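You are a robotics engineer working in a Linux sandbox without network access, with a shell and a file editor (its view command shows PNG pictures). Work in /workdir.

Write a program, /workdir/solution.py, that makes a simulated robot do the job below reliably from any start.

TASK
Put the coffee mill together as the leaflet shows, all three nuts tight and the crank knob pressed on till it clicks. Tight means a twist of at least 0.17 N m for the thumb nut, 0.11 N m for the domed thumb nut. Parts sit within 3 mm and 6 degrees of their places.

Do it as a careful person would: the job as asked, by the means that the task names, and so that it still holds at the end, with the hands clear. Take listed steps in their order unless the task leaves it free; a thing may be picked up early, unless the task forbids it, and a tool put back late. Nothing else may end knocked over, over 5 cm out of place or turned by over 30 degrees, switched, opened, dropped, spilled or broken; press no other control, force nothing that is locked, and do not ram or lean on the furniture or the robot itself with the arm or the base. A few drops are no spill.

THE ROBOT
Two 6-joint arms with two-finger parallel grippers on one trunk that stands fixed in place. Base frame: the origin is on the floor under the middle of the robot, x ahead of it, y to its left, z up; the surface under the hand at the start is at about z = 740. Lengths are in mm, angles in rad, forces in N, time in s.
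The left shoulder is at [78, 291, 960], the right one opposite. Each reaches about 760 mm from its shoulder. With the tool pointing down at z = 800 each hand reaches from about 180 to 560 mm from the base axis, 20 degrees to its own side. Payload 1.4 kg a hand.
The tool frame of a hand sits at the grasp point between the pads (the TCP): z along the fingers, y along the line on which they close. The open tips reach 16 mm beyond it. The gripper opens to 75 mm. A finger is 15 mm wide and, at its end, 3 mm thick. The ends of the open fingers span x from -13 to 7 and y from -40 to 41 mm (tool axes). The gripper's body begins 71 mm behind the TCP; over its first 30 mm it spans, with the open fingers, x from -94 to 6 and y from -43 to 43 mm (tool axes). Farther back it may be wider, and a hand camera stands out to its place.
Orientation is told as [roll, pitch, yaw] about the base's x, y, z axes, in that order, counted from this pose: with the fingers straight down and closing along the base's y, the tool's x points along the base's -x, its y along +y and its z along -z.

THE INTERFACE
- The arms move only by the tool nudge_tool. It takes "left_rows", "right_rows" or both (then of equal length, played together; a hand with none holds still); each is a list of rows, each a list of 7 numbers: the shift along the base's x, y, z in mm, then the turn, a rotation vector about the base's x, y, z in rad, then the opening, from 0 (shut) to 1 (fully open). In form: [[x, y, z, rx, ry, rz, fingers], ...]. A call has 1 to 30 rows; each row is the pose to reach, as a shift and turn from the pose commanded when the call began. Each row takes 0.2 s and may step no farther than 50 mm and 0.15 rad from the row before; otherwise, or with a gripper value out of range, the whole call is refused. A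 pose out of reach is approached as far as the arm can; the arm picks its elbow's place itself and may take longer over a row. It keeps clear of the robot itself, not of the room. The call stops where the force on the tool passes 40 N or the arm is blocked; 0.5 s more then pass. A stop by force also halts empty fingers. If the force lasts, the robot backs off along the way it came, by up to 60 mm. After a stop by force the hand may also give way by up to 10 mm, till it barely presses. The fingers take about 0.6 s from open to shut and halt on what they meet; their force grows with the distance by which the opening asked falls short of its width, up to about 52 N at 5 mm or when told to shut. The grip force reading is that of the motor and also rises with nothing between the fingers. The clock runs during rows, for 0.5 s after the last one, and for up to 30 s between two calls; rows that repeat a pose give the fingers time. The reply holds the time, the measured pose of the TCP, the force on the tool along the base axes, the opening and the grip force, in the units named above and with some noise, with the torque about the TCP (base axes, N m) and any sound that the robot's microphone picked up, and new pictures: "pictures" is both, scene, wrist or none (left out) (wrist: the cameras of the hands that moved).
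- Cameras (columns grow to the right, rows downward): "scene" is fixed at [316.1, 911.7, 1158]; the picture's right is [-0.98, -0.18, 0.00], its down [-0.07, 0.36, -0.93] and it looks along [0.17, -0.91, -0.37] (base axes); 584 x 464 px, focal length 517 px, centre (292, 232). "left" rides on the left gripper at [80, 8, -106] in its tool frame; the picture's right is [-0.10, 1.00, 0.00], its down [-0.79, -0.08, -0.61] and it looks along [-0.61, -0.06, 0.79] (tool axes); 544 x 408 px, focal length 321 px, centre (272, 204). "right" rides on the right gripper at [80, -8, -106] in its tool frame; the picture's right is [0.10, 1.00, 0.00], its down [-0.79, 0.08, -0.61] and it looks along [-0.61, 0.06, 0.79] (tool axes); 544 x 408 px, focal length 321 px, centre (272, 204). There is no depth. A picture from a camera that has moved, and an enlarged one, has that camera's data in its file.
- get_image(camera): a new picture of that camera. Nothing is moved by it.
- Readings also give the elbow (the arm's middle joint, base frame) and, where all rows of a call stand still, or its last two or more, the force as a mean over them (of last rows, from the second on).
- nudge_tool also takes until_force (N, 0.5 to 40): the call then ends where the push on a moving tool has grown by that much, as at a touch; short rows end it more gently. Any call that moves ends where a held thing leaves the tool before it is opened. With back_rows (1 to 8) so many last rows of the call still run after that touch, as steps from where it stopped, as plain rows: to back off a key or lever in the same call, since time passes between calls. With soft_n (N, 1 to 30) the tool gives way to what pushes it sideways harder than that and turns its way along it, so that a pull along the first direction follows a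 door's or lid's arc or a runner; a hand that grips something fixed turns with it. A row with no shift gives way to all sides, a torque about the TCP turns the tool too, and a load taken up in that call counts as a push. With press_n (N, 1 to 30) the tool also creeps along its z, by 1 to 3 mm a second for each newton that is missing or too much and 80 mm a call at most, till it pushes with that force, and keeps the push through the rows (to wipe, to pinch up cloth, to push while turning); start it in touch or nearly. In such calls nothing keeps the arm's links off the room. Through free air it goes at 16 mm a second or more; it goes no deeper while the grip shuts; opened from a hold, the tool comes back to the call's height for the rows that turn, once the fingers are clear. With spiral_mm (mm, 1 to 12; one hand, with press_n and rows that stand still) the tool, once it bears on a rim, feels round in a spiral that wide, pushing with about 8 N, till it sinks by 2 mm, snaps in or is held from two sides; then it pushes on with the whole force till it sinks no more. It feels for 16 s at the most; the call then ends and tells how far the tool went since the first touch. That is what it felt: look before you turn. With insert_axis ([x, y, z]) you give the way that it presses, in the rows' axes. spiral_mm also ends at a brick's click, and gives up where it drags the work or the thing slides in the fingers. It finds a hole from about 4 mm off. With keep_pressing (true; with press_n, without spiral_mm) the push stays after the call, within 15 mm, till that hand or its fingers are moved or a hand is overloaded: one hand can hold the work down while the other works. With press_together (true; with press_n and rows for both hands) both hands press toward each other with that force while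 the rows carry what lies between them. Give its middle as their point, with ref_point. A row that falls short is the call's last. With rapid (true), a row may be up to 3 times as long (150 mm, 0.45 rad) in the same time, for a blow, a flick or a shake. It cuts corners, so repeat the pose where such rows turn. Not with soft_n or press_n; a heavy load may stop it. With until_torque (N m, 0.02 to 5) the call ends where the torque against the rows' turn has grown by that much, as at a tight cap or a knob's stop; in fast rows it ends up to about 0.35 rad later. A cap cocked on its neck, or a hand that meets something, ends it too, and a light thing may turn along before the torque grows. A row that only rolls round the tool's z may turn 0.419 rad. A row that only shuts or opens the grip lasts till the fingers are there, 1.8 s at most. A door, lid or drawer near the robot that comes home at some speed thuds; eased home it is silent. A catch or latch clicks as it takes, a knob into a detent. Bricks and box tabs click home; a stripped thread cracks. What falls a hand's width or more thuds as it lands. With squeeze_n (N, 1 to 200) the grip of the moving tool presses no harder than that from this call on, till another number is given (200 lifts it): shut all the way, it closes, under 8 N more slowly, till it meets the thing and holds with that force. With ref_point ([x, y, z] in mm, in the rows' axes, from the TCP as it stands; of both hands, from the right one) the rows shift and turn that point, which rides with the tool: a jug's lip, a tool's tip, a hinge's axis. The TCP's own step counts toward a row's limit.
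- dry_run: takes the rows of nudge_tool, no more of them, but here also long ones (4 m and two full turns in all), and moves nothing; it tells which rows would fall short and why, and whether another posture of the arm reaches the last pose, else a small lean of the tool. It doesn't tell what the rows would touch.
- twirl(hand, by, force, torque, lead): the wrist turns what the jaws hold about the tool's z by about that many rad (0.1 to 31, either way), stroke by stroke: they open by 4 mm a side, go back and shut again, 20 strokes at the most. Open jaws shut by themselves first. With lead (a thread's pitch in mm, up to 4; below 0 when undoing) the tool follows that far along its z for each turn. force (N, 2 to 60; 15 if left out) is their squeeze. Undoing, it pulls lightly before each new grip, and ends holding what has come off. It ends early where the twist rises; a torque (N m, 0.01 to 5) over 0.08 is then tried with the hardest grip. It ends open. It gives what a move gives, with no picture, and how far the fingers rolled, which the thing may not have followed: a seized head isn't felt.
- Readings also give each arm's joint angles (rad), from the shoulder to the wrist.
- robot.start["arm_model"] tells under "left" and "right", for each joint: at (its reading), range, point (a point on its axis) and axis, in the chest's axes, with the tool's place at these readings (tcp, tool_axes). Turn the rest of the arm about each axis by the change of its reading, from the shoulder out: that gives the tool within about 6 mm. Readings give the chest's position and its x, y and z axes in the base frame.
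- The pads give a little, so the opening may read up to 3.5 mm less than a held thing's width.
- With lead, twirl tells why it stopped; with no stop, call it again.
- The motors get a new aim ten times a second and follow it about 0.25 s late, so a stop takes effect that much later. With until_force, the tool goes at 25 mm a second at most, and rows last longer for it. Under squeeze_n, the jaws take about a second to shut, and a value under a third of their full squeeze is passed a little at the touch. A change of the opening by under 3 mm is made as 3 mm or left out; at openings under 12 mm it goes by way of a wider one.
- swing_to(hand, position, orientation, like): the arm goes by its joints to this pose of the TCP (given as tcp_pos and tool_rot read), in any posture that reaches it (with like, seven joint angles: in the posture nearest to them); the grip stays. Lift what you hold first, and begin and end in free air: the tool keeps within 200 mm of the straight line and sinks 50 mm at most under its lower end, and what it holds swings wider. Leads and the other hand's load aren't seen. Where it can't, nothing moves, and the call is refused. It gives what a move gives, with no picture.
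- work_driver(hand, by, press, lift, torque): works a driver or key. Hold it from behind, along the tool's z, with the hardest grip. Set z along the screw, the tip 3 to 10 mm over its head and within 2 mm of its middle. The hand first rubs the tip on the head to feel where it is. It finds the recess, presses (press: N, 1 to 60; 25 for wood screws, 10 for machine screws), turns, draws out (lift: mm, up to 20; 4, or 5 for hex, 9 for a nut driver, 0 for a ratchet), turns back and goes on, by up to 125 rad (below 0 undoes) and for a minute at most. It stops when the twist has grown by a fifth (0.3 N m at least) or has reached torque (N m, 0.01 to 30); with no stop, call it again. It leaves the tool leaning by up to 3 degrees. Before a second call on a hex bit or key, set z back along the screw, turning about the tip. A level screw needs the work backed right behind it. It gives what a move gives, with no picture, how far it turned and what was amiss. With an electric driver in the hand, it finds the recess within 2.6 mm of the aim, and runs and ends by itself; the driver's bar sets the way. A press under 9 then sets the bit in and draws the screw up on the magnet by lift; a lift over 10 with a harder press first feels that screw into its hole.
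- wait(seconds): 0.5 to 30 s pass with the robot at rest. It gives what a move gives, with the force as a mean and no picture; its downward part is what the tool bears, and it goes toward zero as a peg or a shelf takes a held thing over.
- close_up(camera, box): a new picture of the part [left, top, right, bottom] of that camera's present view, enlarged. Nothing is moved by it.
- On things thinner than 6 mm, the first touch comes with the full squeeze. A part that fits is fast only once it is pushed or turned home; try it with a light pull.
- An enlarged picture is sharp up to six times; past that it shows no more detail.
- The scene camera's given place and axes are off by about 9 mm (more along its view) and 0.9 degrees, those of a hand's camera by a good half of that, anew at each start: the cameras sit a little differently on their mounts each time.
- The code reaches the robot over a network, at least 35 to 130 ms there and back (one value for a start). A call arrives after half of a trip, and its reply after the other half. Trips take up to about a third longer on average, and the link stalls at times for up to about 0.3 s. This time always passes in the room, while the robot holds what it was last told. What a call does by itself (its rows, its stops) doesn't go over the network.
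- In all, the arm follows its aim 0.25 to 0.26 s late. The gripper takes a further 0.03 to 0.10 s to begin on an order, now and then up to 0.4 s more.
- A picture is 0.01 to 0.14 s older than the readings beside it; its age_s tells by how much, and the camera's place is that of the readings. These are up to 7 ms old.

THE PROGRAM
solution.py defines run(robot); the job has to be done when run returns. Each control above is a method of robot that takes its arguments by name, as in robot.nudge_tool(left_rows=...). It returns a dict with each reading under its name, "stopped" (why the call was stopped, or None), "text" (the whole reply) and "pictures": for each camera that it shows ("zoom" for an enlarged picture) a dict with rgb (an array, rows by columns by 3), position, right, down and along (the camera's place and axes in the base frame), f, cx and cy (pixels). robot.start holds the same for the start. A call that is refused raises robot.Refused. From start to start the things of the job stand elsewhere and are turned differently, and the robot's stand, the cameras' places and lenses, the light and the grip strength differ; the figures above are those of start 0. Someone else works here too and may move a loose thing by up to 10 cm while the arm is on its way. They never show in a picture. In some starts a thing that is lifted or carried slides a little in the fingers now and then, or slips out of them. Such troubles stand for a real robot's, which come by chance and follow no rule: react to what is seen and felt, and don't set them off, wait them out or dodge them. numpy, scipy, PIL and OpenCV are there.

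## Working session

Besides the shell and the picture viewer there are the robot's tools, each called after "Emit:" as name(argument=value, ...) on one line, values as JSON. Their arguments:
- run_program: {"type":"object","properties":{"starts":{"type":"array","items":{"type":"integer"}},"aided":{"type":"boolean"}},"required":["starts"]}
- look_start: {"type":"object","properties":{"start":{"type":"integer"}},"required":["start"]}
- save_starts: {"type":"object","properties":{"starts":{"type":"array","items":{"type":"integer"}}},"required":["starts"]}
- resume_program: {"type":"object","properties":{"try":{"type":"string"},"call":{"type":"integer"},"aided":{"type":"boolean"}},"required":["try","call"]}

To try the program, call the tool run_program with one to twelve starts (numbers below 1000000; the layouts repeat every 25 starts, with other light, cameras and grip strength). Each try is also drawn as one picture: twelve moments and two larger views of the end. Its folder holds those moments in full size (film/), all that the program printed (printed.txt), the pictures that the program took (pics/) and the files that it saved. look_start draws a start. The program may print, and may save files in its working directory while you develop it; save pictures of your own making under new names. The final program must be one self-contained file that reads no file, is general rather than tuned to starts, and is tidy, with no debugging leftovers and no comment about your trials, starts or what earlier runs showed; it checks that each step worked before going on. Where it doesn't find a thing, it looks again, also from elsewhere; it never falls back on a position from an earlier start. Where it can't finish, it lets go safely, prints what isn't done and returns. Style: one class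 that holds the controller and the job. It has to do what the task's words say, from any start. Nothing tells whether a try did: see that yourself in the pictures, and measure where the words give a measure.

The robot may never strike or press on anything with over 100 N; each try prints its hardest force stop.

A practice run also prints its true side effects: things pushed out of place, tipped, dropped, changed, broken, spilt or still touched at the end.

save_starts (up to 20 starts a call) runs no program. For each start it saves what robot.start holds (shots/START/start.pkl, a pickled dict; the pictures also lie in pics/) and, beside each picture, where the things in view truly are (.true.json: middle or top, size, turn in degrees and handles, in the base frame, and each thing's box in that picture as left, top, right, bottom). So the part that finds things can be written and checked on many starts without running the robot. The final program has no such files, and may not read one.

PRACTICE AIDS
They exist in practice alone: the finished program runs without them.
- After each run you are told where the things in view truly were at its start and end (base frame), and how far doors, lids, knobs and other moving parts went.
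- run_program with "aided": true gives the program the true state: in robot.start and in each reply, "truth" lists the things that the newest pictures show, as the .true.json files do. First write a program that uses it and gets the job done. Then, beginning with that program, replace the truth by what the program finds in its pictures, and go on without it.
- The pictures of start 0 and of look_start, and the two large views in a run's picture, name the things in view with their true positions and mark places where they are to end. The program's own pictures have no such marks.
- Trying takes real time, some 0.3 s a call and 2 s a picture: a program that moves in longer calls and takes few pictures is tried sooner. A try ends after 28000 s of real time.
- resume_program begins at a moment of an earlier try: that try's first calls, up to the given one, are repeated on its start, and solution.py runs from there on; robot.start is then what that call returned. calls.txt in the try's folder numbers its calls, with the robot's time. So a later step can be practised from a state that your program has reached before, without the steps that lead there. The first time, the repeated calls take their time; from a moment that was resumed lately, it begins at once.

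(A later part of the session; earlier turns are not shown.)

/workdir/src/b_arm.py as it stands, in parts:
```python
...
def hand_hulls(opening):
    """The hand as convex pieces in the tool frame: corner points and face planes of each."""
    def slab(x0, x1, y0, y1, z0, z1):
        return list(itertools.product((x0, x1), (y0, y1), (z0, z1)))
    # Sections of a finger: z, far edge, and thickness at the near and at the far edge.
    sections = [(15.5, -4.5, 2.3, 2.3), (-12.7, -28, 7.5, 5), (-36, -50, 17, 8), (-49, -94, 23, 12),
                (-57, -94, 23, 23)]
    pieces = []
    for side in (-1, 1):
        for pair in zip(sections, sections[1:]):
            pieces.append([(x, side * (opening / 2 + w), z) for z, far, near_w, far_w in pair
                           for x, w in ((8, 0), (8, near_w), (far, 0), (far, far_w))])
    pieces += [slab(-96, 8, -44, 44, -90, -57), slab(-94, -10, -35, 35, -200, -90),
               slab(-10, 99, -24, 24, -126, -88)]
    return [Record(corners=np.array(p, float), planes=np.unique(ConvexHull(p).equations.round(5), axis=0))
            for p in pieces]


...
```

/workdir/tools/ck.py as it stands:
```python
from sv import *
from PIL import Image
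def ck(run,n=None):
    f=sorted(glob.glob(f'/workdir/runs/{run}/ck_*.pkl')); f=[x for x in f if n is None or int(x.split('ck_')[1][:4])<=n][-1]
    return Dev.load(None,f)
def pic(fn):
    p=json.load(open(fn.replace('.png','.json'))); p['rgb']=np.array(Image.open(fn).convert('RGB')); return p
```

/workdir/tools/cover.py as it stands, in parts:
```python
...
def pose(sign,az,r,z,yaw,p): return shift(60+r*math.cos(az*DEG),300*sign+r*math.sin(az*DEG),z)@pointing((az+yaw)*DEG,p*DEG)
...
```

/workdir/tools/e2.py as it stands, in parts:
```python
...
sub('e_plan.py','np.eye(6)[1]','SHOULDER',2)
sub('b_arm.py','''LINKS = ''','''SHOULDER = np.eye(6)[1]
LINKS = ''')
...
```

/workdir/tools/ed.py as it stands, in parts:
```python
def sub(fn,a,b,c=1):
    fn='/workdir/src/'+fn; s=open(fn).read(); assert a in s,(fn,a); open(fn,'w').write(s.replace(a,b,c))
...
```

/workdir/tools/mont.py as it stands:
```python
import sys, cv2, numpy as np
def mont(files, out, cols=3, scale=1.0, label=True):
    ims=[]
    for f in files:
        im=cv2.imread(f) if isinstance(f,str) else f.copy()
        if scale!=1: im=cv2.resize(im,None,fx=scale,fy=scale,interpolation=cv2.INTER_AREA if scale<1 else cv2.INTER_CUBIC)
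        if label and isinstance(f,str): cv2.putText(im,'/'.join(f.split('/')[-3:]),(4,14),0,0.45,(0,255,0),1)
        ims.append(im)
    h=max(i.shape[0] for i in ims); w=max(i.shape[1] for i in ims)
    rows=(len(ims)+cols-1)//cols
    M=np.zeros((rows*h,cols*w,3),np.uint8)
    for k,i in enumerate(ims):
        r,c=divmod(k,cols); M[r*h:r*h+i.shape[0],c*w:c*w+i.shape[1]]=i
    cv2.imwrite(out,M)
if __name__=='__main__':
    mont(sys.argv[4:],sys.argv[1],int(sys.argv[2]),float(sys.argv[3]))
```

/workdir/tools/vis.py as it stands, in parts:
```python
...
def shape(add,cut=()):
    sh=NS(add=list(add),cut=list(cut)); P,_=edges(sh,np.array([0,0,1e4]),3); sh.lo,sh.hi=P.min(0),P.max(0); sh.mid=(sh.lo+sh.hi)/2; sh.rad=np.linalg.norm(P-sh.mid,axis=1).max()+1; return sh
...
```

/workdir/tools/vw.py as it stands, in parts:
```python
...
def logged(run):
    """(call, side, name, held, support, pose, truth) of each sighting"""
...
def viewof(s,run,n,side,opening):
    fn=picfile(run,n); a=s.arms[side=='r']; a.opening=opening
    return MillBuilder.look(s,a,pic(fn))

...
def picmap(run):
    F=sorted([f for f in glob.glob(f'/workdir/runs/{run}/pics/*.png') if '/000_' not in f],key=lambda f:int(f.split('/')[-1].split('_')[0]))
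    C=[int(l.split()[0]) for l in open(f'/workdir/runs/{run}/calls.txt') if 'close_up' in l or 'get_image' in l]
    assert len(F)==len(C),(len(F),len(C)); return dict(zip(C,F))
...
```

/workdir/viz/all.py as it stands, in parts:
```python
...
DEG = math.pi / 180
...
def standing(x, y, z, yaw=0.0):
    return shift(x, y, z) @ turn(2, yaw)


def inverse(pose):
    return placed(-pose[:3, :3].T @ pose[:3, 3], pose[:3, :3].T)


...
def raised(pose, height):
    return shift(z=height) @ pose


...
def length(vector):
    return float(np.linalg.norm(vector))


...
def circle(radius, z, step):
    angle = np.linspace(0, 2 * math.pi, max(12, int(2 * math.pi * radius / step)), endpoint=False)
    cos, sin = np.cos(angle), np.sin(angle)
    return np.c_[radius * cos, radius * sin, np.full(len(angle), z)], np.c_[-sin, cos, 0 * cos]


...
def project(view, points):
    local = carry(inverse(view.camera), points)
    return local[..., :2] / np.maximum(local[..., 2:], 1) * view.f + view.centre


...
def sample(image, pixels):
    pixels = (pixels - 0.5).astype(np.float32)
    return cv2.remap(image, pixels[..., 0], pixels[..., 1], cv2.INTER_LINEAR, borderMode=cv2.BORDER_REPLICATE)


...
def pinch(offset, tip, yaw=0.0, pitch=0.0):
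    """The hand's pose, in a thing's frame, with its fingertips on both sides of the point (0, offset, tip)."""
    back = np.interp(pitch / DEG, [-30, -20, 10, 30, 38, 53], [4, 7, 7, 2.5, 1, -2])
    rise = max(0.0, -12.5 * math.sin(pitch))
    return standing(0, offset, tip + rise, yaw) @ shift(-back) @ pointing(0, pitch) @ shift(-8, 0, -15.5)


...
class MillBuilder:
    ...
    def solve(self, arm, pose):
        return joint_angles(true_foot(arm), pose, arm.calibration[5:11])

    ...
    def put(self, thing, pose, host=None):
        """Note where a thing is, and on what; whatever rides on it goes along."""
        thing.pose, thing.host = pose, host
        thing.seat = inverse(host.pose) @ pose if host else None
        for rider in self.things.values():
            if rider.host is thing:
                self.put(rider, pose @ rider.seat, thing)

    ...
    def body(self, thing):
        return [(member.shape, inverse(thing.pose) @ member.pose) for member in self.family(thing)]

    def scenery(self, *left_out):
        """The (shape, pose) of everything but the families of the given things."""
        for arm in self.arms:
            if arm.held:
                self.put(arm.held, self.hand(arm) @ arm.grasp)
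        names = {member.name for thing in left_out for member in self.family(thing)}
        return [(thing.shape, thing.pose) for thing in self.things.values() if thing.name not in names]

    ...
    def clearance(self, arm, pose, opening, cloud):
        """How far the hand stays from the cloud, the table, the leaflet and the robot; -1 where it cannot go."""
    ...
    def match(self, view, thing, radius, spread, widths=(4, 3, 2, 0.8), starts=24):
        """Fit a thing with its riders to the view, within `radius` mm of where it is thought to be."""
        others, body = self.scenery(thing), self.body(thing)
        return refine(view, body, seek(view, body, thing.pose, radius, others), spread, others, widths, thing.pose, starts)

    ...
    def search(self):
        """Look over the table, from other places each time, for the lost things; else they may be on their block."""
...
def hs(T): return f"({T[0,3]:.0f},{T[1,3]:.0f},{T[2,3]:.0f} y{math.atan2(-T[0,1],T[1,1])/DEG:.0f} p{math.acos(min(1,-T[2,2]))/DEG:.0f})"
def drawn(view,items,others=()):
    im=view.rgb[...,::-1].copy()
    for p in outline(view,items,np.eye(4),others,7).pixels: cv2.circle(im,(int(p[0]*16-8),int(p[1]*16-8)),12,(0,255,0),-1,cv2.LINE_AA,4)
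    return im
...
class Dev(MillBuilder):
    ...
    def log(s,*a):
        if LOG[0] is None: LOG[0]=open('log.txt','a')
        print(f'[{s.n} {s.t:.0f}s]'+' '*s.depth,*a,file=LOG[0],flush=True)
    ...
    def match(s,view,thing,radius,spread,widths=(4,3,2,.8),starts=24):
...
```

View /workdir/viz/m.png

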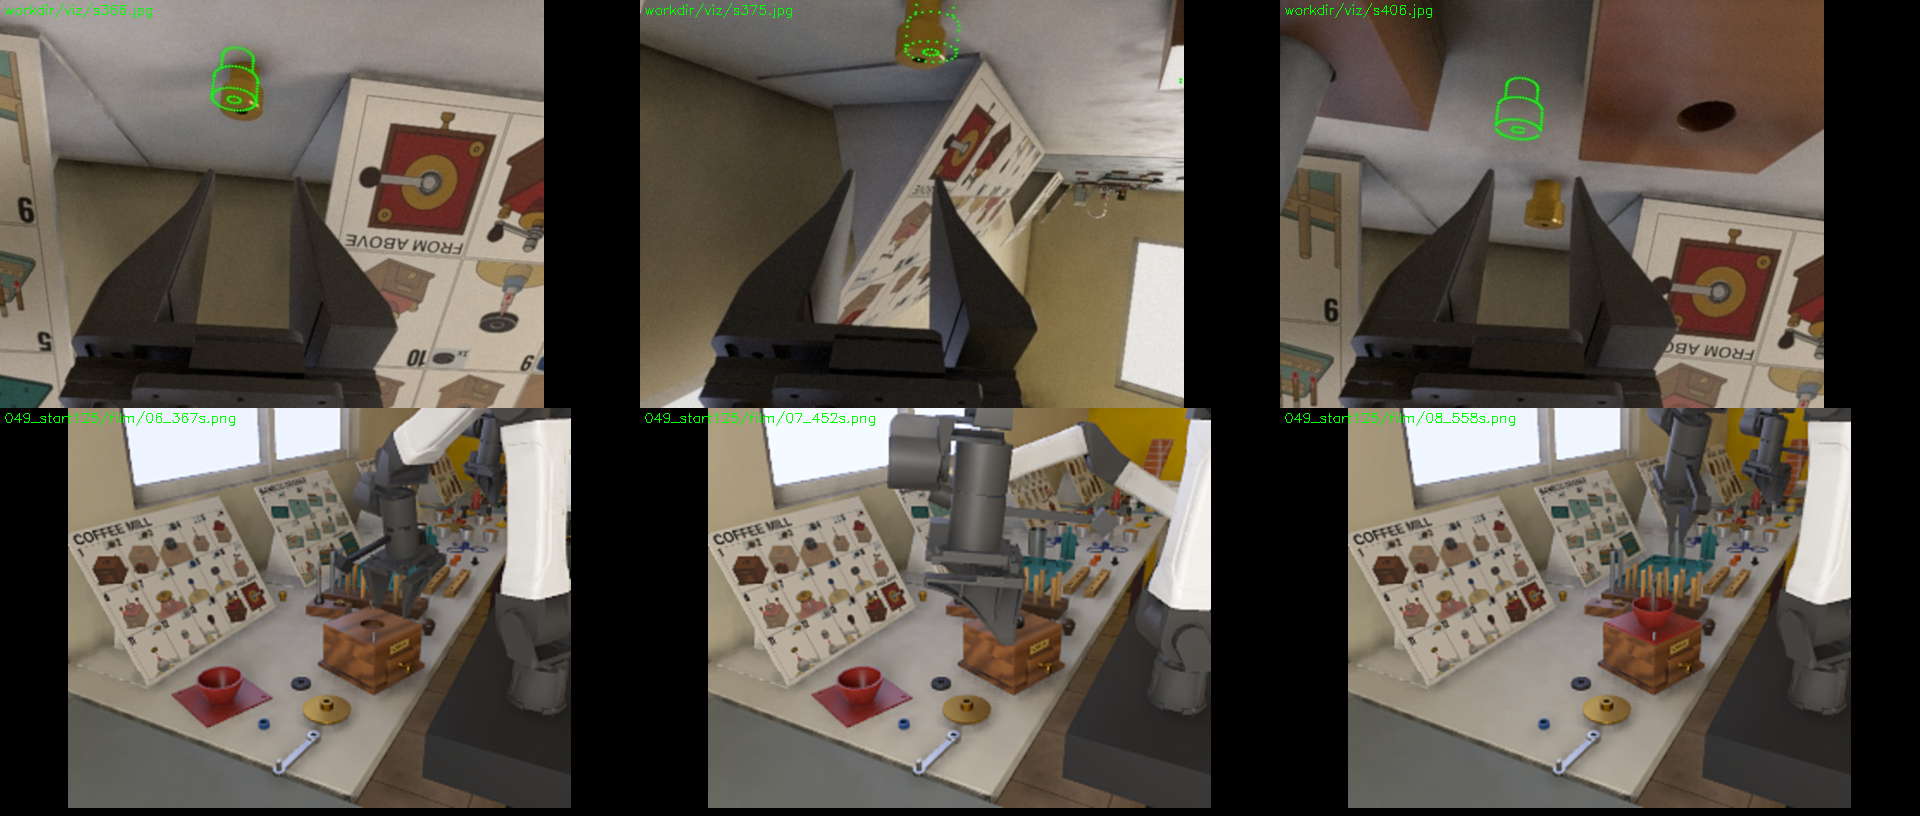

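```bash
cd /workdir/runs/049_start125; python ../../tools/mont.py ../../viz/m.png 3 1 pics/407_right.png pics/450_right.png pics/451_zoom.png pics/454_right.png film/10_974s.png film/11_1121s.png; cat pics/454_right.json
```

```text
{"position": [248.6, -22.8, 1104.2], "right": [0.6759, 0.734, 0.0669], "down": [0.5234, -0.5419, 0.6576], "along": [0.5189, -0.4095, -0.7504], "f": 321.1, "cx": 272.0, "cy": 204.0, "age_s": 0.045}
```

View /workdir/viz/m.png

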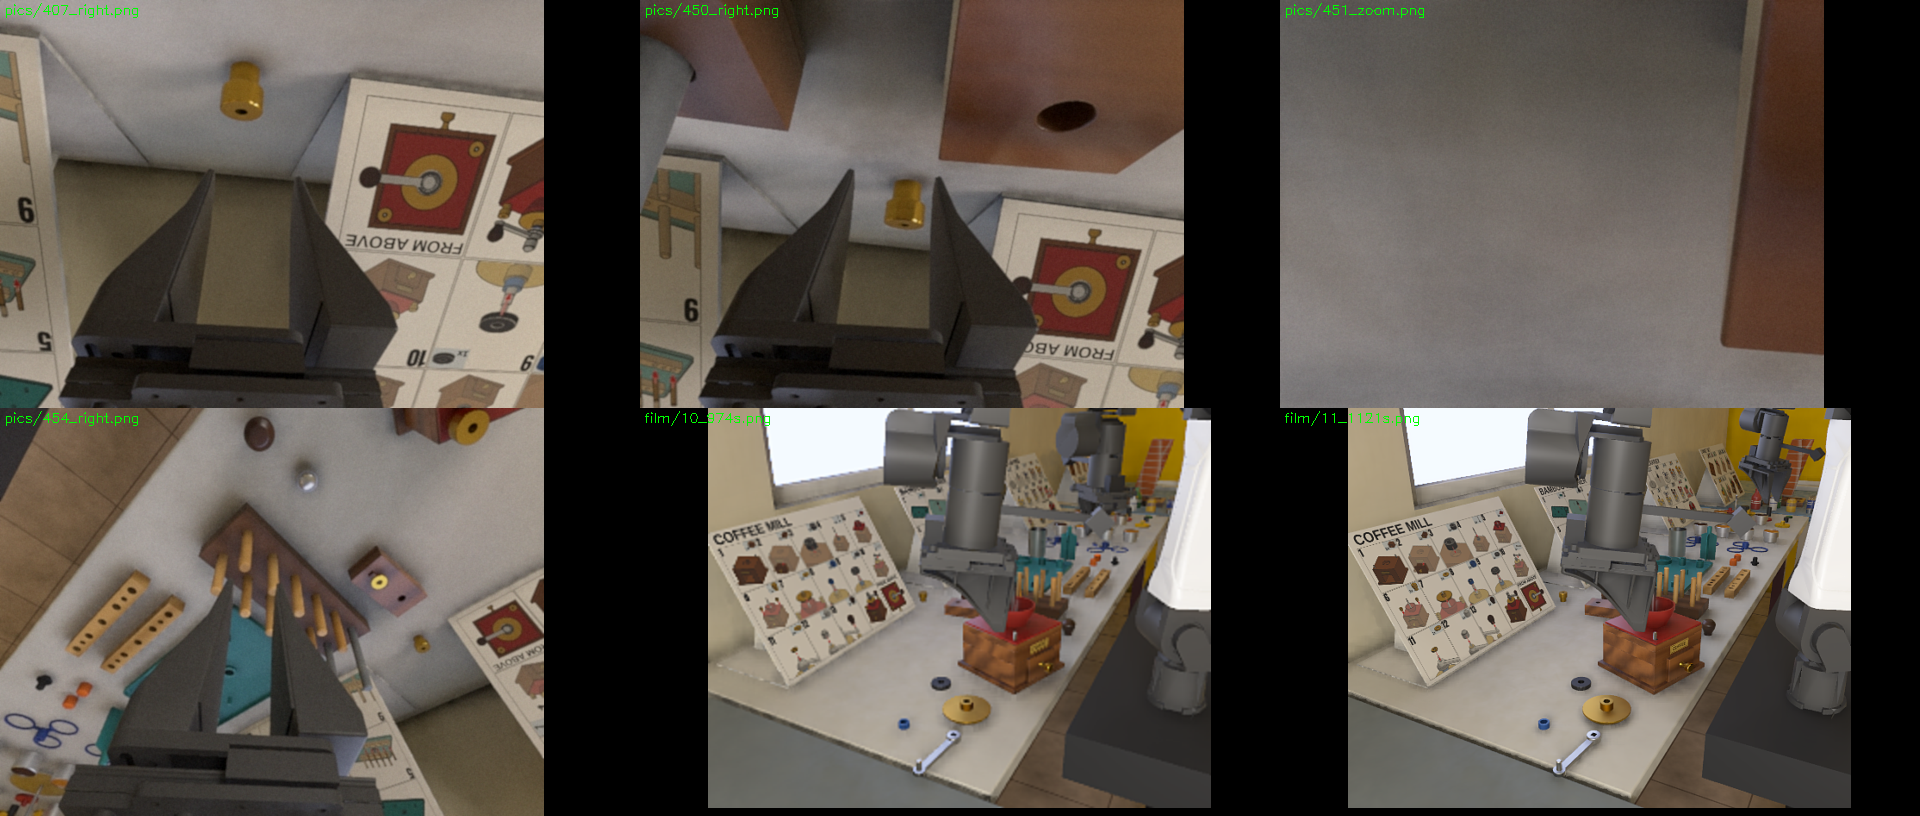

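```bash
cd /workdir; cat > tools/w2.py <<'E'
from vw import *
run='049_start125'; s=ck(run,363); a=s.arms[1]
fs=[]
M=picmap(run)
for n in [k for k in M if 393<k<425 and 'right' in M[k]][:12]:
    v=viewof(s,run,n,'r',20); print(n,hs(v.tool),a.readings*57.3)
    cv2.imwrite(f'/workdir/viz/s{n}.jpg',drawn(v,s.scenery())); fs.append(f'/workdir/viz/s{n}.jpg')
os.system('python /workdir/tools/mont.py /workdir/viz/m.png 4 0.8 '+' '.join(fs))
E
cd tools; python w2.py 2>&1 | cut -c1-260
```

```text
394 (376,-349,988 y51 p15) [ -8.1   7.2   4.5 -22.9  12.3  59.3]
396 (359,-181,992 y-68 p1) [ 14.7  10.9   0.4 -14.9  -0.3 -81.7]
398 (258,-47,988 y-8 p30) [ 60.    2.8  10.4 -29.2 -28.2 -64.6]
400 (321,-114,990 y116 p0) [ 43.6  12.2  -1.2 -15.1  -0.6  73.2]
402 (456,-187,991 y86 p10) [ 18.6  31.4 -29.3 -10.3   8.4  68.4]
404 (380,-295,990 y31 p20) [  0.5   1.5  11.1 -33.8   9.3  29.7]
406 (673,-94,802 y1 p40) [ 21.6  79.1 -67.  -54.1 -14.3 -15.3]
410 (307,-85,1004 y-49 p2) [ 35.1  11.8  -4.1 -12.1  -2.5 -83.4]
412 (161,5,992 y11 p30) [ 79.3   2.7   9.9 -29.1 -28.3 -64.2]
414 (244,-38,991 y135 p1) [ 63.   12.1  -1.3 -15.2  -0.6  73.2]
416 (396,-62,992 y106 p11) [ 37.8  32.2 -31.   -9.4   8.7  68.6]
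418 (361,-189,990 y50 p20) [ 19.8   1.9  10.6 -34.    9.4  30. ]
```

View /workdir/viz/m.png

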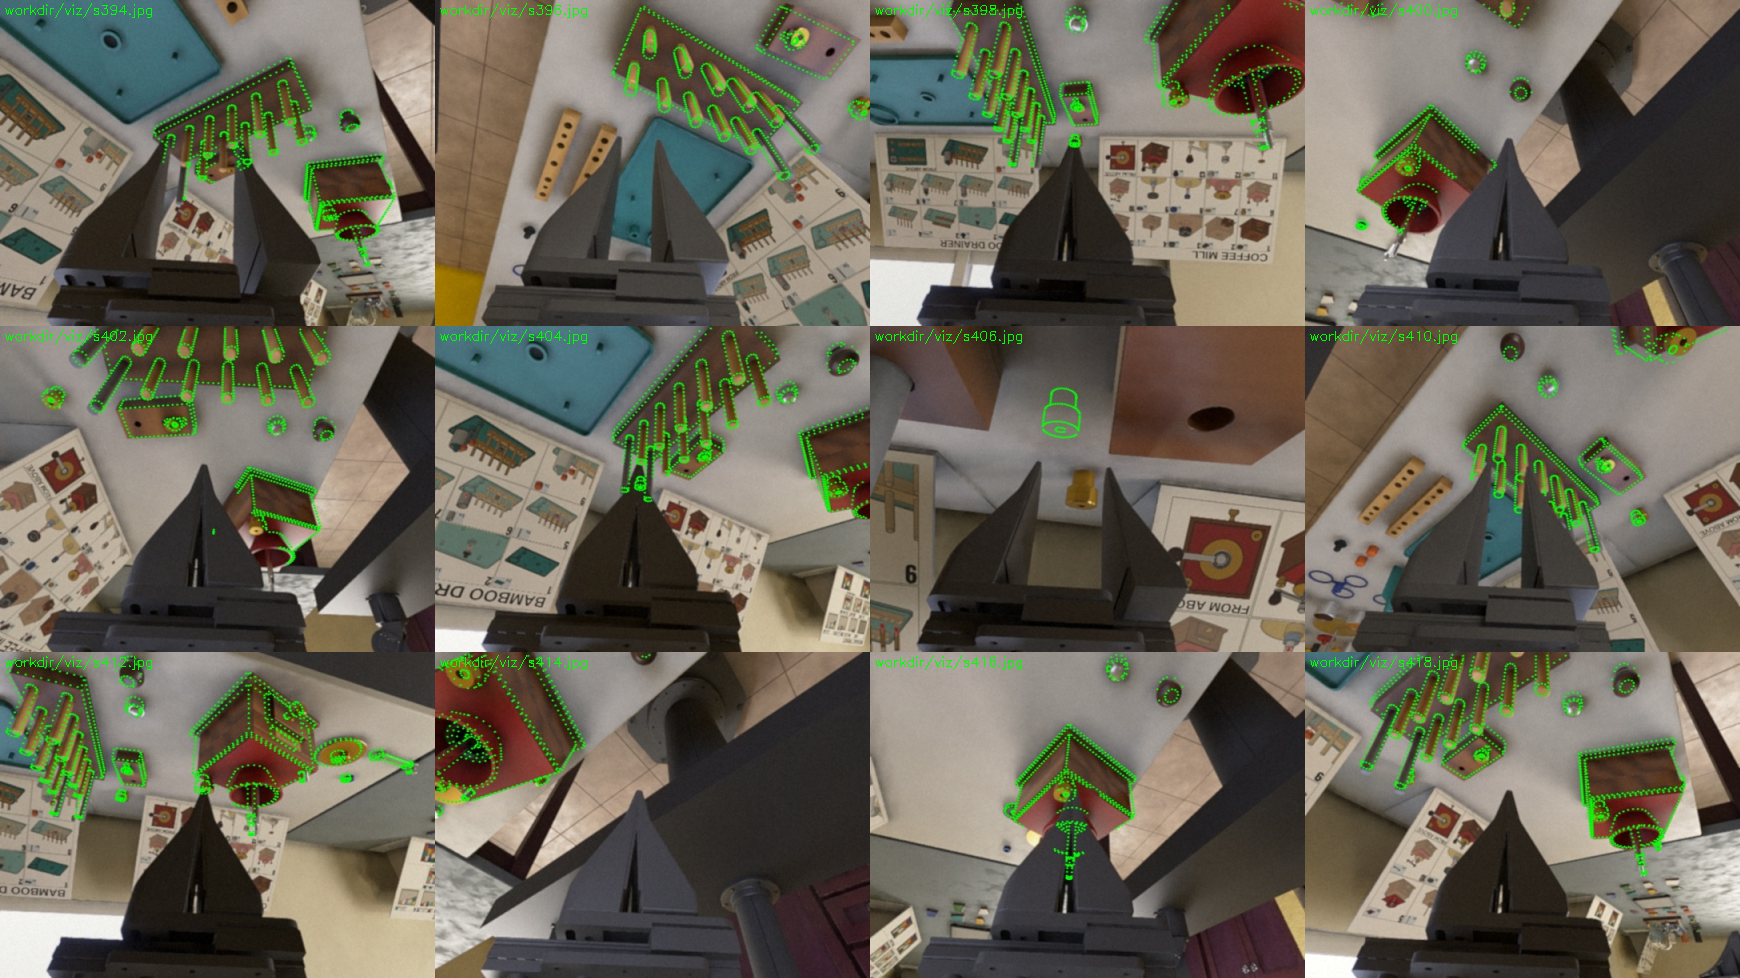

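```bash
cd /workdir; cat > tools/w3.py <<'E'
from vw import *
run='049_start125'; s=ck(run,363); a=s.arms[1]; t=s.things['second nut']; t.pose=standing(684,-105,742)
cloud=s.cloud(t); s.caution=0
for p in (35,38,41,44,47,50,53,56,59):
    row=[]
    for y in range(-30,91,7):
        hs_=[raised(t.pose@pinch(0,13,y*DEG,p*DEG),h) for h in (0,45)]
        b=min(s.solve(a,h)[0][2]/DEG+76.2 for h in hs_); c=min(s.clearance(a,h,38,cloud) for h in hs_)
        row.append(f'{b:3.0f}/{c:<2.0f}' if c>1 else '   .  ')
    print(p,' '.join(row))
print(list(range(-30,91,7)))
E
cd tools; python w3.py 2>&1 | cut -c1-200; grep -h 'passed its limit' ../runs/04[6-9]*/printed.txt | cut -d: -f1 | sort | uniq -c;  grep -l 'passed its limit' ../runs/04[6-9]*/log.txt
```

```text
35    .      .      .      .      .      .      .      .      .      .      .      .      .      .      .      .      .      .  
38    .      .      .      .      .      .      .      .      .      .      .      .      .      .      .      .      .      .  
41    .      .      .      .     4/6   14/6     .      .      .      .      .      .      .      .      .      .      .      .  
44    .      .      .      .      .      .      .      .      .      .      .      .      .      .      .      .      .      .  
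47    .      .      .      .      .      .      .      .      .      .      .      .      .      .      .      .      .      .  
50    .      .      .      .      .      .      .      .      .      .      .      .      .      .      .      .      .      .  
53    .      .      .      .      .      .      .      .      .      .      .      .      .    14/2     .      .      .      .  
56    .      .      .      .      .      .      .      .      .      .      .      .      .      .      .      .      .      .  
59    .      .      .      .      .      .      .      .      .      .      .      .      .      .      .      .      .      .  
[-30, -23, -16, -9, -2, 5, 12, 19, 26, 33, 40, 47, 54, 61, 68, 75, 82, 89]
      1 case
      1 drawer
      8 second nut
../runs/046_start116/log.txt
../runs/049_start125/log.txt
../runs/049_start128/log.txt
```

```bash
cd /workdir; cat > tools/w3.py <<'E'
from vw import *
fs=[]
for run in ('049_start129','049_start133'):
    f=sorted(glob.glob(f'/workdir/runs/{run}/film/*'))[-1]; im=cv2.imread(f); print(f,im.shape)
    c=im[0:260,100:480] if im.shape[1]<600 else im
    cv2.imwrite(f'/workdir/viz/c{run}.png',cv2.resize(c,None,fx=2.4,fy=2.4,interpolation=cv2.INTER_CUBIC)); fs.append(f'/workdir/viz/c{run}.png')
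    z=sorted(glob.glob(f'/workdir/runs/{run}/pics/*zoom.png'),key=lambda f:int(f.split('/')[-1].split('_')[0]))[-1]; fs.append(z)
os.system('python /workdir/tools/mont.py /workdir/viz/m.png 2 1 '+' '.join(fs))
E
cd tools; python w3.py; ls ../shots | head -30 | tr '\n' ' '; ls ../runs | head -60 | tr '\n' ' '
```

```text
/workdir/runs/049_start129/film/11_1782s.png (400, 640, 3)
/workdir/runs/049_start133/film/11_1548s.png (400, 640, 3)
0 1 10 11 12 13 14 15 16 17 18 19 2 20 21 22 23 24 3 4 5 6 7 8 9 002_start1 004_start1 005_start12 006_start1 007_start12 008_start1 008_start12 009_start13 009_start2 009_start6 010_start12 011_start12 012_start12 013_start12 014_start11 015_start11 016_start11 017_start11 018_start11 019_start11 020_start11 020_start12 021_start15 022_start15 023_start11 024_start15 025_start15 026_start15 027_start15 028_start15 029_start15 030_start15 031_start15 032_start15 033_start15 034_start15 035_start15 036_start15 037_start31 037_start32 037_start33 037_start34 038_start100 038_start101 038_start102 038_start103 038_start104 038_start105 038_start106 038_start107 038_start108 038_start109 038_start110 038_start111 039_start112 039_start113 039_start114 039_start115 039_start116 039_start117 
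```

View /workdir/viz/m.png

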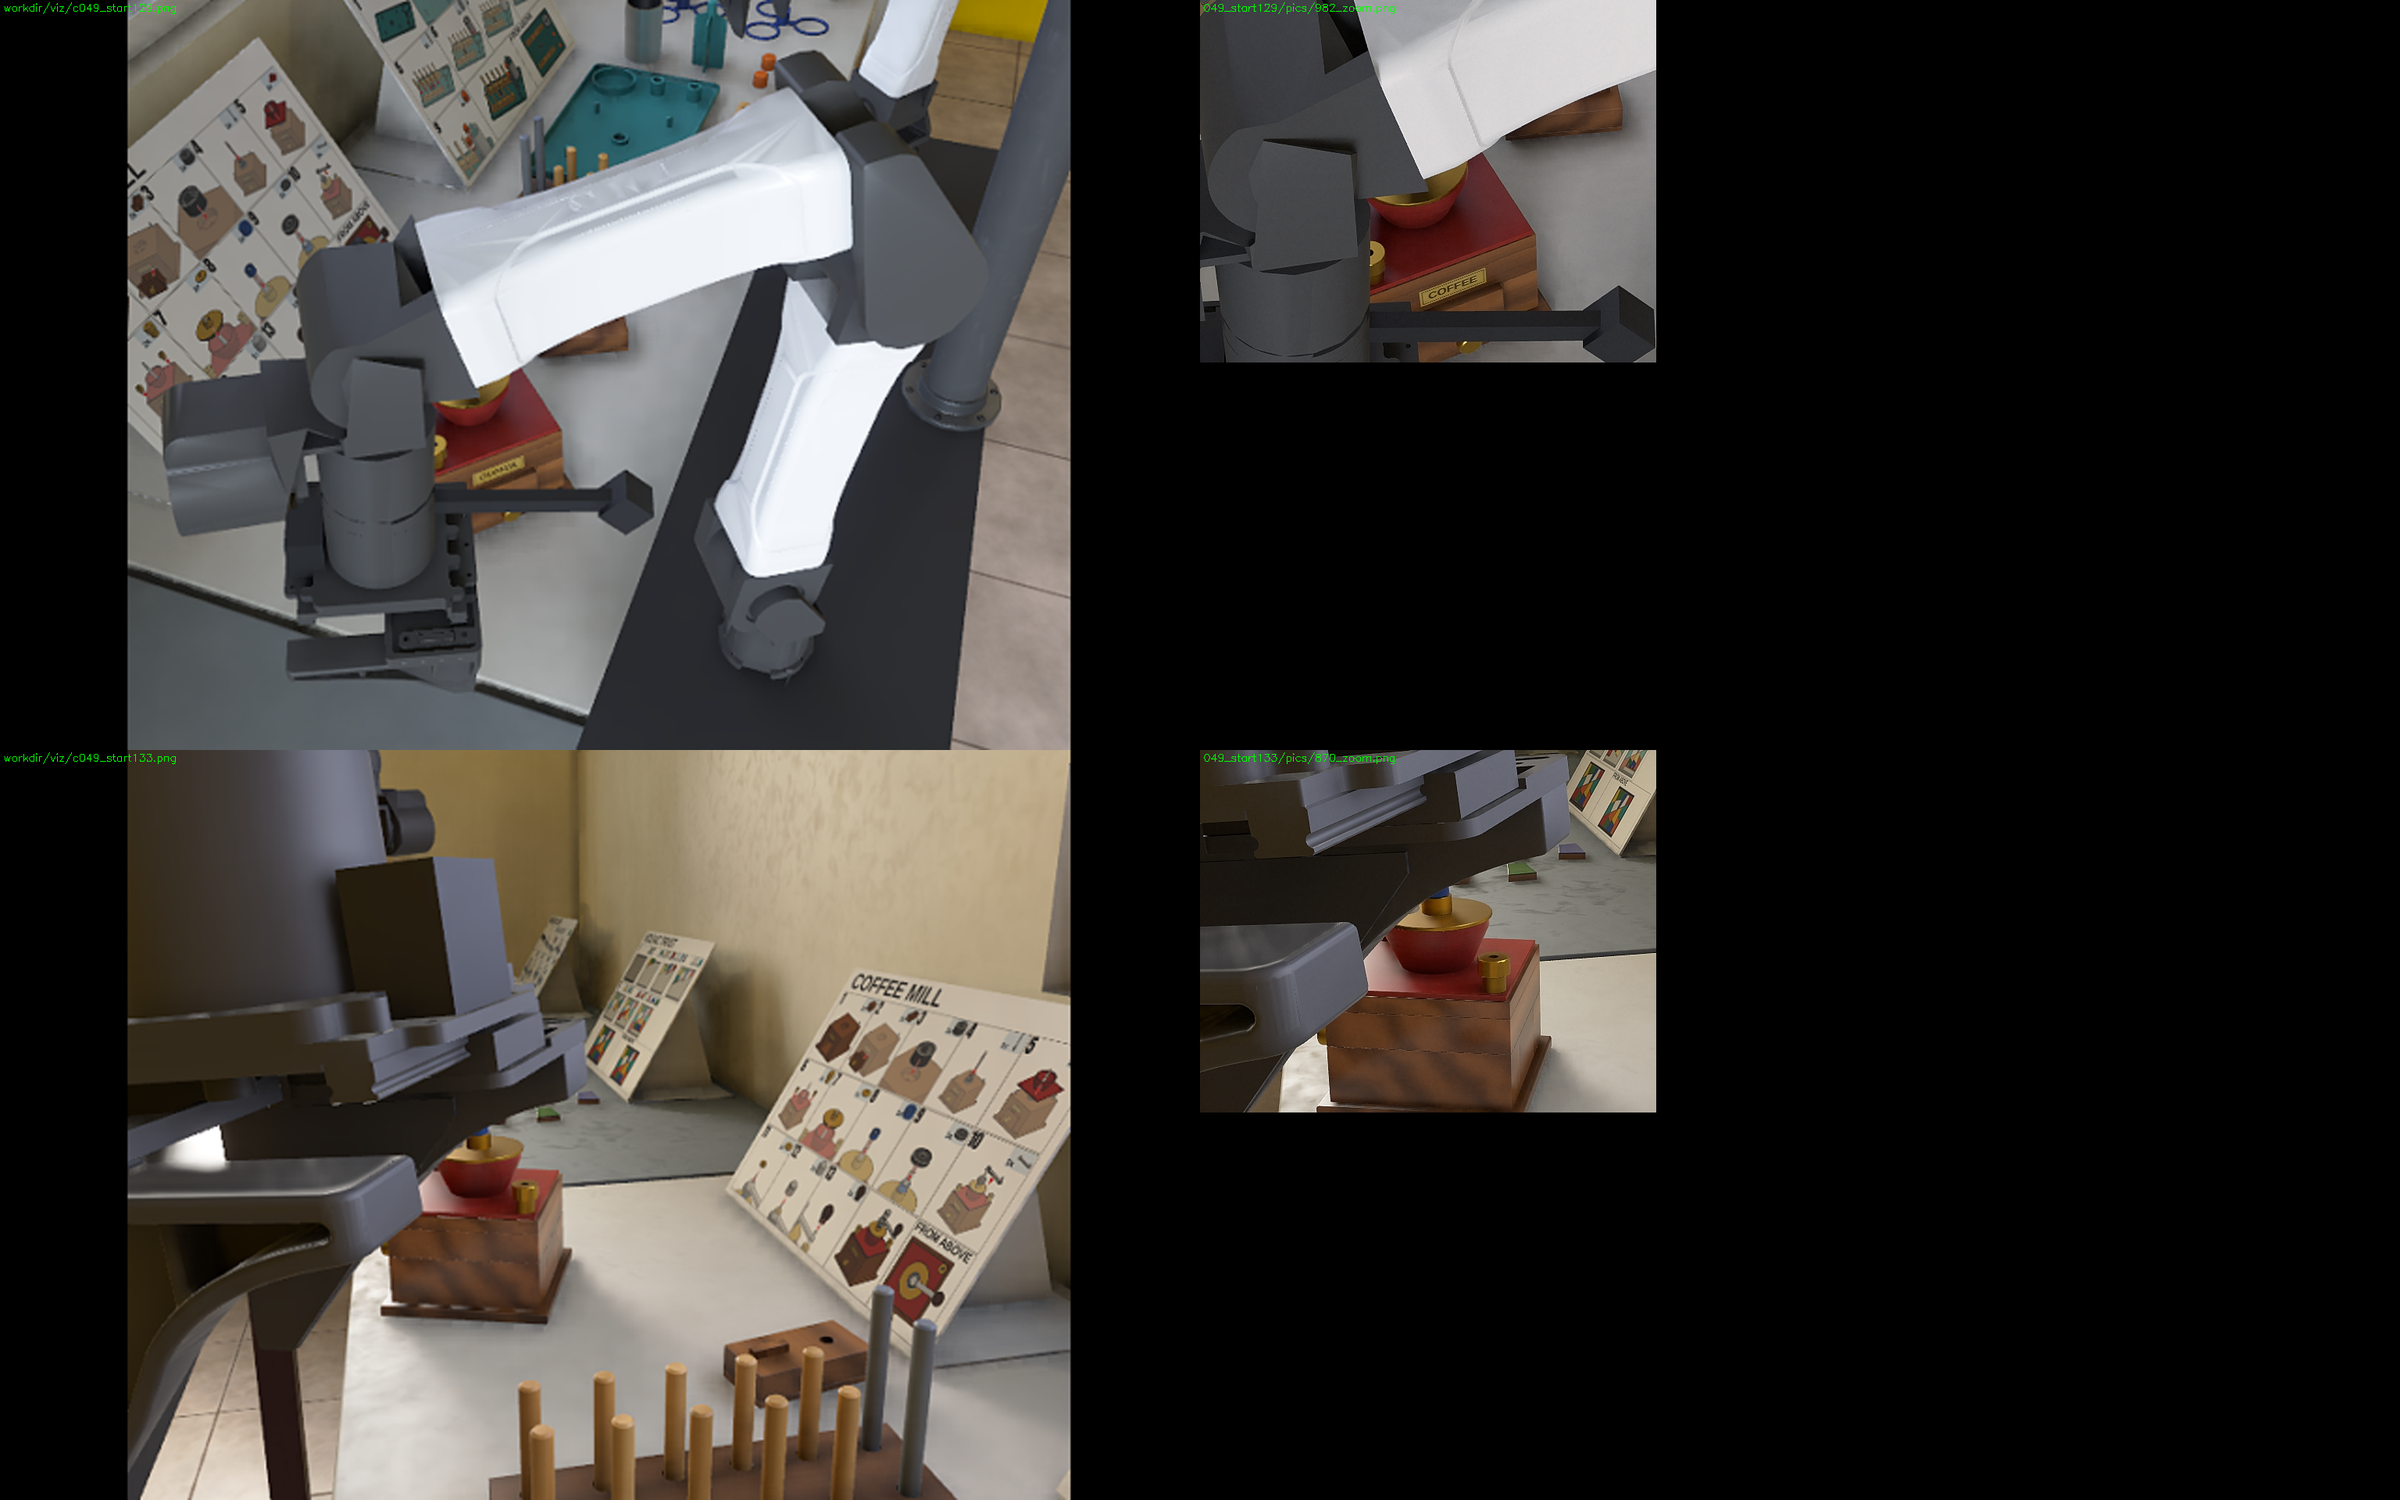

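```bash
cd /workdir/tools; cat ed.py; cp -r ../src ../old/src_049; python - <<'E'
from ed import *
sub('b_arm.py','''    pieces += [slab(-96, 8, -44, 44, -90, -57), slab(-94, -10, -35, 35, -200, -90),
               slab(-10, 99, -24, 24, -126, -88)]
''','''    camera = [(x, y, z) for x, z in ((70, -115), (90, -98), (107, -120), (86, -137)) for y in (-23, 23)]
    pieces += [slab(-96, 8, -44, 44, -90, -57), slab(-94, -10, -35, 35, -200, -90),
               slab(-10, 0, -15, 15, -126, -98) + camera]
''')
E
cat > w3.py <<'E'
from vw import *
run='049_start125'; s=ck(run,363); t=s.things['second nut']; t.pose=standing(684,-105,742)
cloud=s.cloud(t); s.caution=0
for a,Y in ((s.arms[1],range(-15,76,5)),(s.arms[0],range(-60,-10,5))):
  for p in (38,41,44,47,50,53,56,59):
    row=[]
    for y in Y:
        hs_=[raised(t.pose@pinch(0,13,y*DEG,p*DEG),h) for h in (0,45)]
        b=min(s.solve(a,h)[0][2]/DEG+76.2 for h in hs_); c=min(s.clearance(a,h,38,cloud) for h in hs_)
        row.append(f'{b:3.0f}/{c:<2.0f}' if c>1 else '   .  ')
    print(p,' '.join(row))
  print('  ',' '.join(f'{y:4d}  ' for y in Y))
E
python w3.py
```

```text
def sub(fn,a,b,c=1):
    fn='/workdir/src/'+fn; s=open(fn).read(); assert a in s,(fn,a); open(fn,'w').write(s.replace(a,b,c))
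def span(fn,a,b,new):
    fn='/workdir/src/'+fn; s=open(fn).read(); i=s.index(a); j=s.index(b,i) if b else len(s); open(fn,'w').write(s[:i]+new+s[j:])
38    .      .      .      .      .      .      .      .      .      .      .      .      .      .      .      .      .      .      .  
41    .      .      .     5/17  14/12    .      .      .      .      .      .      .      .      .      .      .      .      .      .  
44    .    10/8   20/8   25/8   28/8     .      .      .      .      .      .      .      .      .      .      .      .      .      .  
47    .      .      .      .    37/6     .      .      .      .      .      .      .      .      .     4/12    .      .      .      .  
50    .      .      .      .      .      .      .      .      .      .      .      .      .      .    20/5     .      .      .      .  
53    .      .      .      .      .      .      .      .      .      .      .      .      .      .      .      .      .      .      .  
56    .      .      .      .      .      .      .      .      .      .      .      .      .      .      .      .    11/9     .      .  
59    .      .      .      .      .      .      .      .      .      .      .      .      .      .      .      .      .      .      .  
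    -15    -10     -5      0      5     10     15     20     25     30     35     40     45     50     55     60     65     70     75  
38    .      .      .      .      .      .      .      .      .      .  
41    .      .      .      .      .      .      .      .      .      .  
44    .      .      .      .      .      .      .      .      .      .  
47    .      .      .      .      .      .      .      .      .      .  
50    .      .      .      .      .      .      .      .      .      .  
53    .      .      .      .      .      .      .      .      .      .  
56    .      .      .      .      .      .      .      .      .      .  
59    .      .      .      .      .      .      .      .      .      .  
    -60    -55    -50    -45    -40    -35    -30    -25    -20    -15  
```

```bash
cd /workdir; for d in runs/04[6-9]_start*; do grep -B1 -H 'unshifted' $d/log.txt | grep 'see' | sed -E 's/runs\///; s/\/log.txt-/ /; s/ d \[[^]]*\]//; s/  +/ /g' | cut -c1-150; done; cat tools/st.py
```

```text
047_start102 [621 1214s] see r washer* 0.98/234 (381.2,142.3,920.7 y-46.8 t1.0,-0.1) T@0(386,147,919 y-46 t2)
047_start106 [220 444s] see r first nut* 0.97/308 (354.9,15.5,842.6 y-6.2 t0.2,-0.4) T@0(251,-290,740 y-105 t0)(355,16,841 y128 t2)
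047_start115 [265 534s] see l first nut* 0.98/306 (398.8,60.8,842.4 y47.5 t-0.4,-0.2) T@0(572,265,740 y134 t0)(404,56,842 y-161 t2)
047_start115 [649 1212s] see l dome* 0.93/310 (364.7,120.4,925.8 y-73.4 t0.4,-0.6) T@0(367,115,924 y-89 t1)
047_start120 [432 824s] see r second nut* 0.99/325 (304.7,127.9,843.3 y63.3 t-0.3,-0.7) T@0(318,115,842 y-33 t2)(424,12,834 y-134 t0)
047_start120 [623 1144s] see l lid* 0.92/535 (361.1,80.3,869.0 y-26.8 t-0.6,1.3) T@0(373,63,866 y-50 t1)
047_start120 [685 1250s] see l bush* 0.96/180 (361.3,80.1,886.3 y-13.5 t0.5,-0.3) T@0(375,63,886 y178 t1)
047_start122 [656 1232s] see l crank* 0.85/456 (380.5,149.6,904.8 y-98.7 t-0.3,1.1) T@0(368,111,902 y-97 t2)
049_start126 [414 874s] see r first nut* 0.98/308 (376.5,62.1,841.7 y2.3 t1.7,0.8) T@0(374,68,840 y136 t0)(674,27,740 y58 t0)
049_start126 [1305 2602s] see r knob* 0.68/209 (335.7,45.0,912.0 y16.5 t2.2,-4.1) T@0(331,56,905 y-55 t133)
049_start129 [474 934s] see l second nut* 0.99/393 (374.0,209.5,840.9 y-14.2 t1.1,-0.9) T@0(373,210,840 y3 t0)(376,63,834 y75 t0)
049_start132 [626 1212s] see r washer* 1.00/223 (321.2,46.4,921.1 y-44.7 t0.8,0.1) T@0(325,44,919 y-45 t1)
049_start133 [596 1100s] see l crank* 0.86/447 (360.9,136.7,906.2 y-105.2 t1.5,-0.5) T@0(359,95,904 y-105 t4)
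049_start134 [276 557s] see r first nut* 0.98/350 (428.0,76.5,842.1 y26.3 t0.6,-0.0) T@0(431,75,840 y-110 t0)(620,-29,740 y-36 t0)
049_start134 [531 1065s] see l lid* 0.89/540 (381.3,132.9,866.3 y-33.7 t-1.0,0.5) T@0(384,130,864 y-142 t1)
049_start134 [688 1325s] see r washer* 0.97/187 (383.9,136.0,921.2 y-31.4 t0.3,0.1) T@0(387,138,919 y-32 t1)
049_start138 [323 574s] see l first nut* 0.96/301 (444.5,109.3,843.8 y34.2 t-0.7,-0.2) T@0(450,107,843 y-11 t2)(377,29,740 y-87 t0)
049_start138 [720 1248s] see r washer* 0.99/239 (389.2,153.1,922.3 y-44.5 t1.4,0.6) T@0(395,153,920 y-46 t3)
import re,glob,sys,collections
S=collections.defaultdict(list)
for f in sorted(sum([glob.glob(f'/workdir/runs/{r}_start*/log.txt') for r in sys.argv[1:]],[])):
    cur=None
    for l in open(f):
        m=re.search(r'pick (\w+) ([a-z ]+) \(.* p(\d+)\)',l)
        if m: cur=dict(side=m[1][0],kind=m[2].split()[-1],p=int(m[3]),n=0)
        elif cur and re.search(r'\] *slide_on \[',l): cur['n']+=1
        elif cur and cur['n'] and ('let_go' in l or 'does not go on' in l):
            S[cur['kind'],cur['side'],min((0,13,25,35),key=lambda p:abs(p-cur['p']))].append(str(cur['n']) if 'let_go' in l else 'X'); cur=None
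for k in sorted(S): print(k,''.join(sorted(S[k])))
```

```bash
cd /workdir/tools; python st.py 046 047 049; cat > w4.py <<'E'
from vw import *
fs=[]
def yellow(v,pose):
    toward=(v.camera-pose)[:3,3]*(1,1,0); toward/=length(toward)
    pts=pose[:3,3]+(0,0,3)+np.outer([5.5,7,8.5,-4.5,-5.5,-6.5],toward)
    px=project(v,pts); c=sample(cv2.blur(v.rgb,(5,5)),px[None])[0]+4.0
    return px,np.log(c[:,1]/c[:,2])
for run,n in (('047_start102',621),('049_start132',626),('049_start134',688),('049_start138',720)):
    s=ck(run,n); L=[l for l in logged(run) if l.n<=n]
    w=L[-1]; sp=[l for l in L if l.name=='spindle'][-1]
    a=s.arms[w.side=='r']; v=viewof(s,run,n,w.side,18.8)
    spindle=s.things['spindle']; wa=s.things['washer']
    s.put(spindle,sp.pose,spindle.host); s.put(wa,w.pose)
    f=MillBuilder.match(s,v,wa,3,(2,2,2,.04,.04,.04)); s.put(wa,f.pose)
    px,y=yellow(v,f.pose)
    g=MillBuilder.match(s,v,spindle,10,(4,4,2,.03,.03,.05))
    print(run,np.round(y*100),'geom',(inverse(g.pose)@f.pose)[:3,3],g.support,g.count)
    im=drawn(v,[(sh,g.pose@p) for sh,p in s.body(spindle)],s.scenery(spindle))
    for p in px: cv2.circle(im,(int(p[0]),int(p[1])),3,(0,0,255),-1)
    cv2.imwrite(f'/workdir/viz/s{n}.jpg',im); fs.append(f'/workdir/viz/s{n}.jpg')
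os.system('python /workdir/tools/mont.py /workdir/viz/m.png 4 0.8 '+' '.join(fs))
E
python w4.py
```

```text
('bush', 'l', 13) 1
('crank', 'l', 0) 11111111111111111111346
('crank', 'l', 13) 1111246
('dome', 'l', 0) 3
('dome', 'l', 13) 1111111111111111111
('dome', 'l', 25) 114
('dome', 'r', 25) 111
('dome', 'r', 35) 11
('hopper', 'l', 13) 11
('hopper', 'l', 25) 1111111111111111111222222223345X
('knob', 'l', 13) 111111111111
('knob', 'l', 25) 11111111
('knob', 'l', 35) 115
('knob', 'r', 13) 114
('knob', 'r', 25) 11
('lid', 'l', 13) 11
('nut', 'l', 0) 1111111
('nut', 'l', 13) 111111111111111111111111111111123
('nut', 'l', 25) 1116
('nut', 'l', 35) X
('nut', 'r', 0) 1
('nut', 'r', 13) 1111222
('nut', 'r', 25) 1111122244X
('nut', 'r', 35) 1
('ring', 'l', 0) 111111X
('ring', 'l', 13) 11111111111111111112
('ring', 'l', 25) 1
('ring', 'l', 35) 2
('ring', 'r', 13) 111111
('washer', 'l', 0) 1
('washer', 'l', 13) 1111
('washer', 'l', 25) 1111
('washer', 'r', 13) 1112
('washer', 'r', 25) 1111111111
('washer', 'r', 35) 11245
('wheel', 'r', 25) 1
047_start102 [166. 159. 177.  50.  42.  59.] geom [  0.4   0.6 118.6] 0.8794901506373117 863
049_start132 [150. 169. 161.  17.  22.  29.] geom [  4.6   1.2 120.2] 0.8696969696969697 660
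049_start134 [85. 86. 86. 13. 14. 15.] geom [ -2.6   8.5 120.6] 0.7968369829683698 822
049_start138 [155. 155. 182.  44.  46.  34.] geom [  1.8  -1.3 120.1] 0.8427299703264095 674
```

View /workdir/viz/m.png

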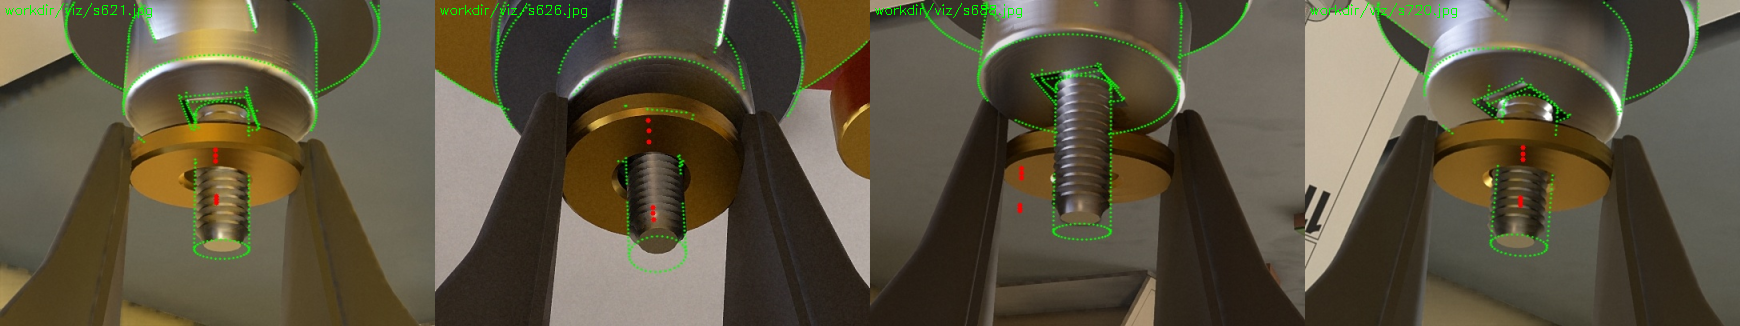

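```bash
cd /workdir; cat > tools/w5.py <<'E'
import re,glob
for f in sorted(glob.glob('/workdir/runs/04[5-9]_start*/log.txt')):
    run=f.split('/')[-2]; ev=[]; L=open(f).read().split('\n'); cur=''
    for i,l in enumerate(L):
        m=re.search(r'pick \w+ ([a-z ]+) \(',l)
        if m: cur=m[1]
        if 'SETBACK' in l and ('has been moved' in l or 'not where it was' in l or 'left the tool' in l):
            kind='M' if 'moved' in l else 'S' if 'left the tool' in l else 'N'
            for k in L[i:i+8]:
                m=re.search(r'find ([a-z ]+?) \d.*T@\d+(.*)',k)
                if m and (kind=='M' or m[1]==cur):
                    ev.append(f"{kind}:{m[1]}{'' if m[1]==cur else '(pick '+cur+')'}"+''.join(f' t{t}' for t in re.findall(r' t(\d+)\)',m[2]) if int(t)>8)); break
    print(run,'; '.join(ev[:7]))
E
python tools/w5.py | awk 'NF>1'
```

```text
045_start100 S:wheel; S:wheel; M:second nut(pick bush); N:bush
045_start104 M:drawer
045_start106 M:lid
045_start107 M:ring(pick case); S:wheel
046_start109 M:second nut
046_start113 N:drawer
047_start101 M:second nut
047_start102 M:first nut
047_start103 S:ring
047_start106 S:wheel
047_start113 S:ring; N:crank
047_start115 M:wheel
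047_start120 M:crank
047_start121 M:ring; M:rack(pick spindle)
047_start122 S:case
047_start123 M:drawer
047_start124 S:ring
048_start115 M:dome
049_start125 S:lid; S:second nut; N:second nut; N:second nut; N:second nut
049_start126 M:knob t126; S:case; S:case; S:second nut; N:knob t126; N:knob t126; N:knob t126
049_start128 M:drawer; N:case
049_start129 S:case; S:hopper; M:second nut
049_start130 S:crank
049_start135 M:ring
049_start148 M:bush; N:bush; N:bush
```

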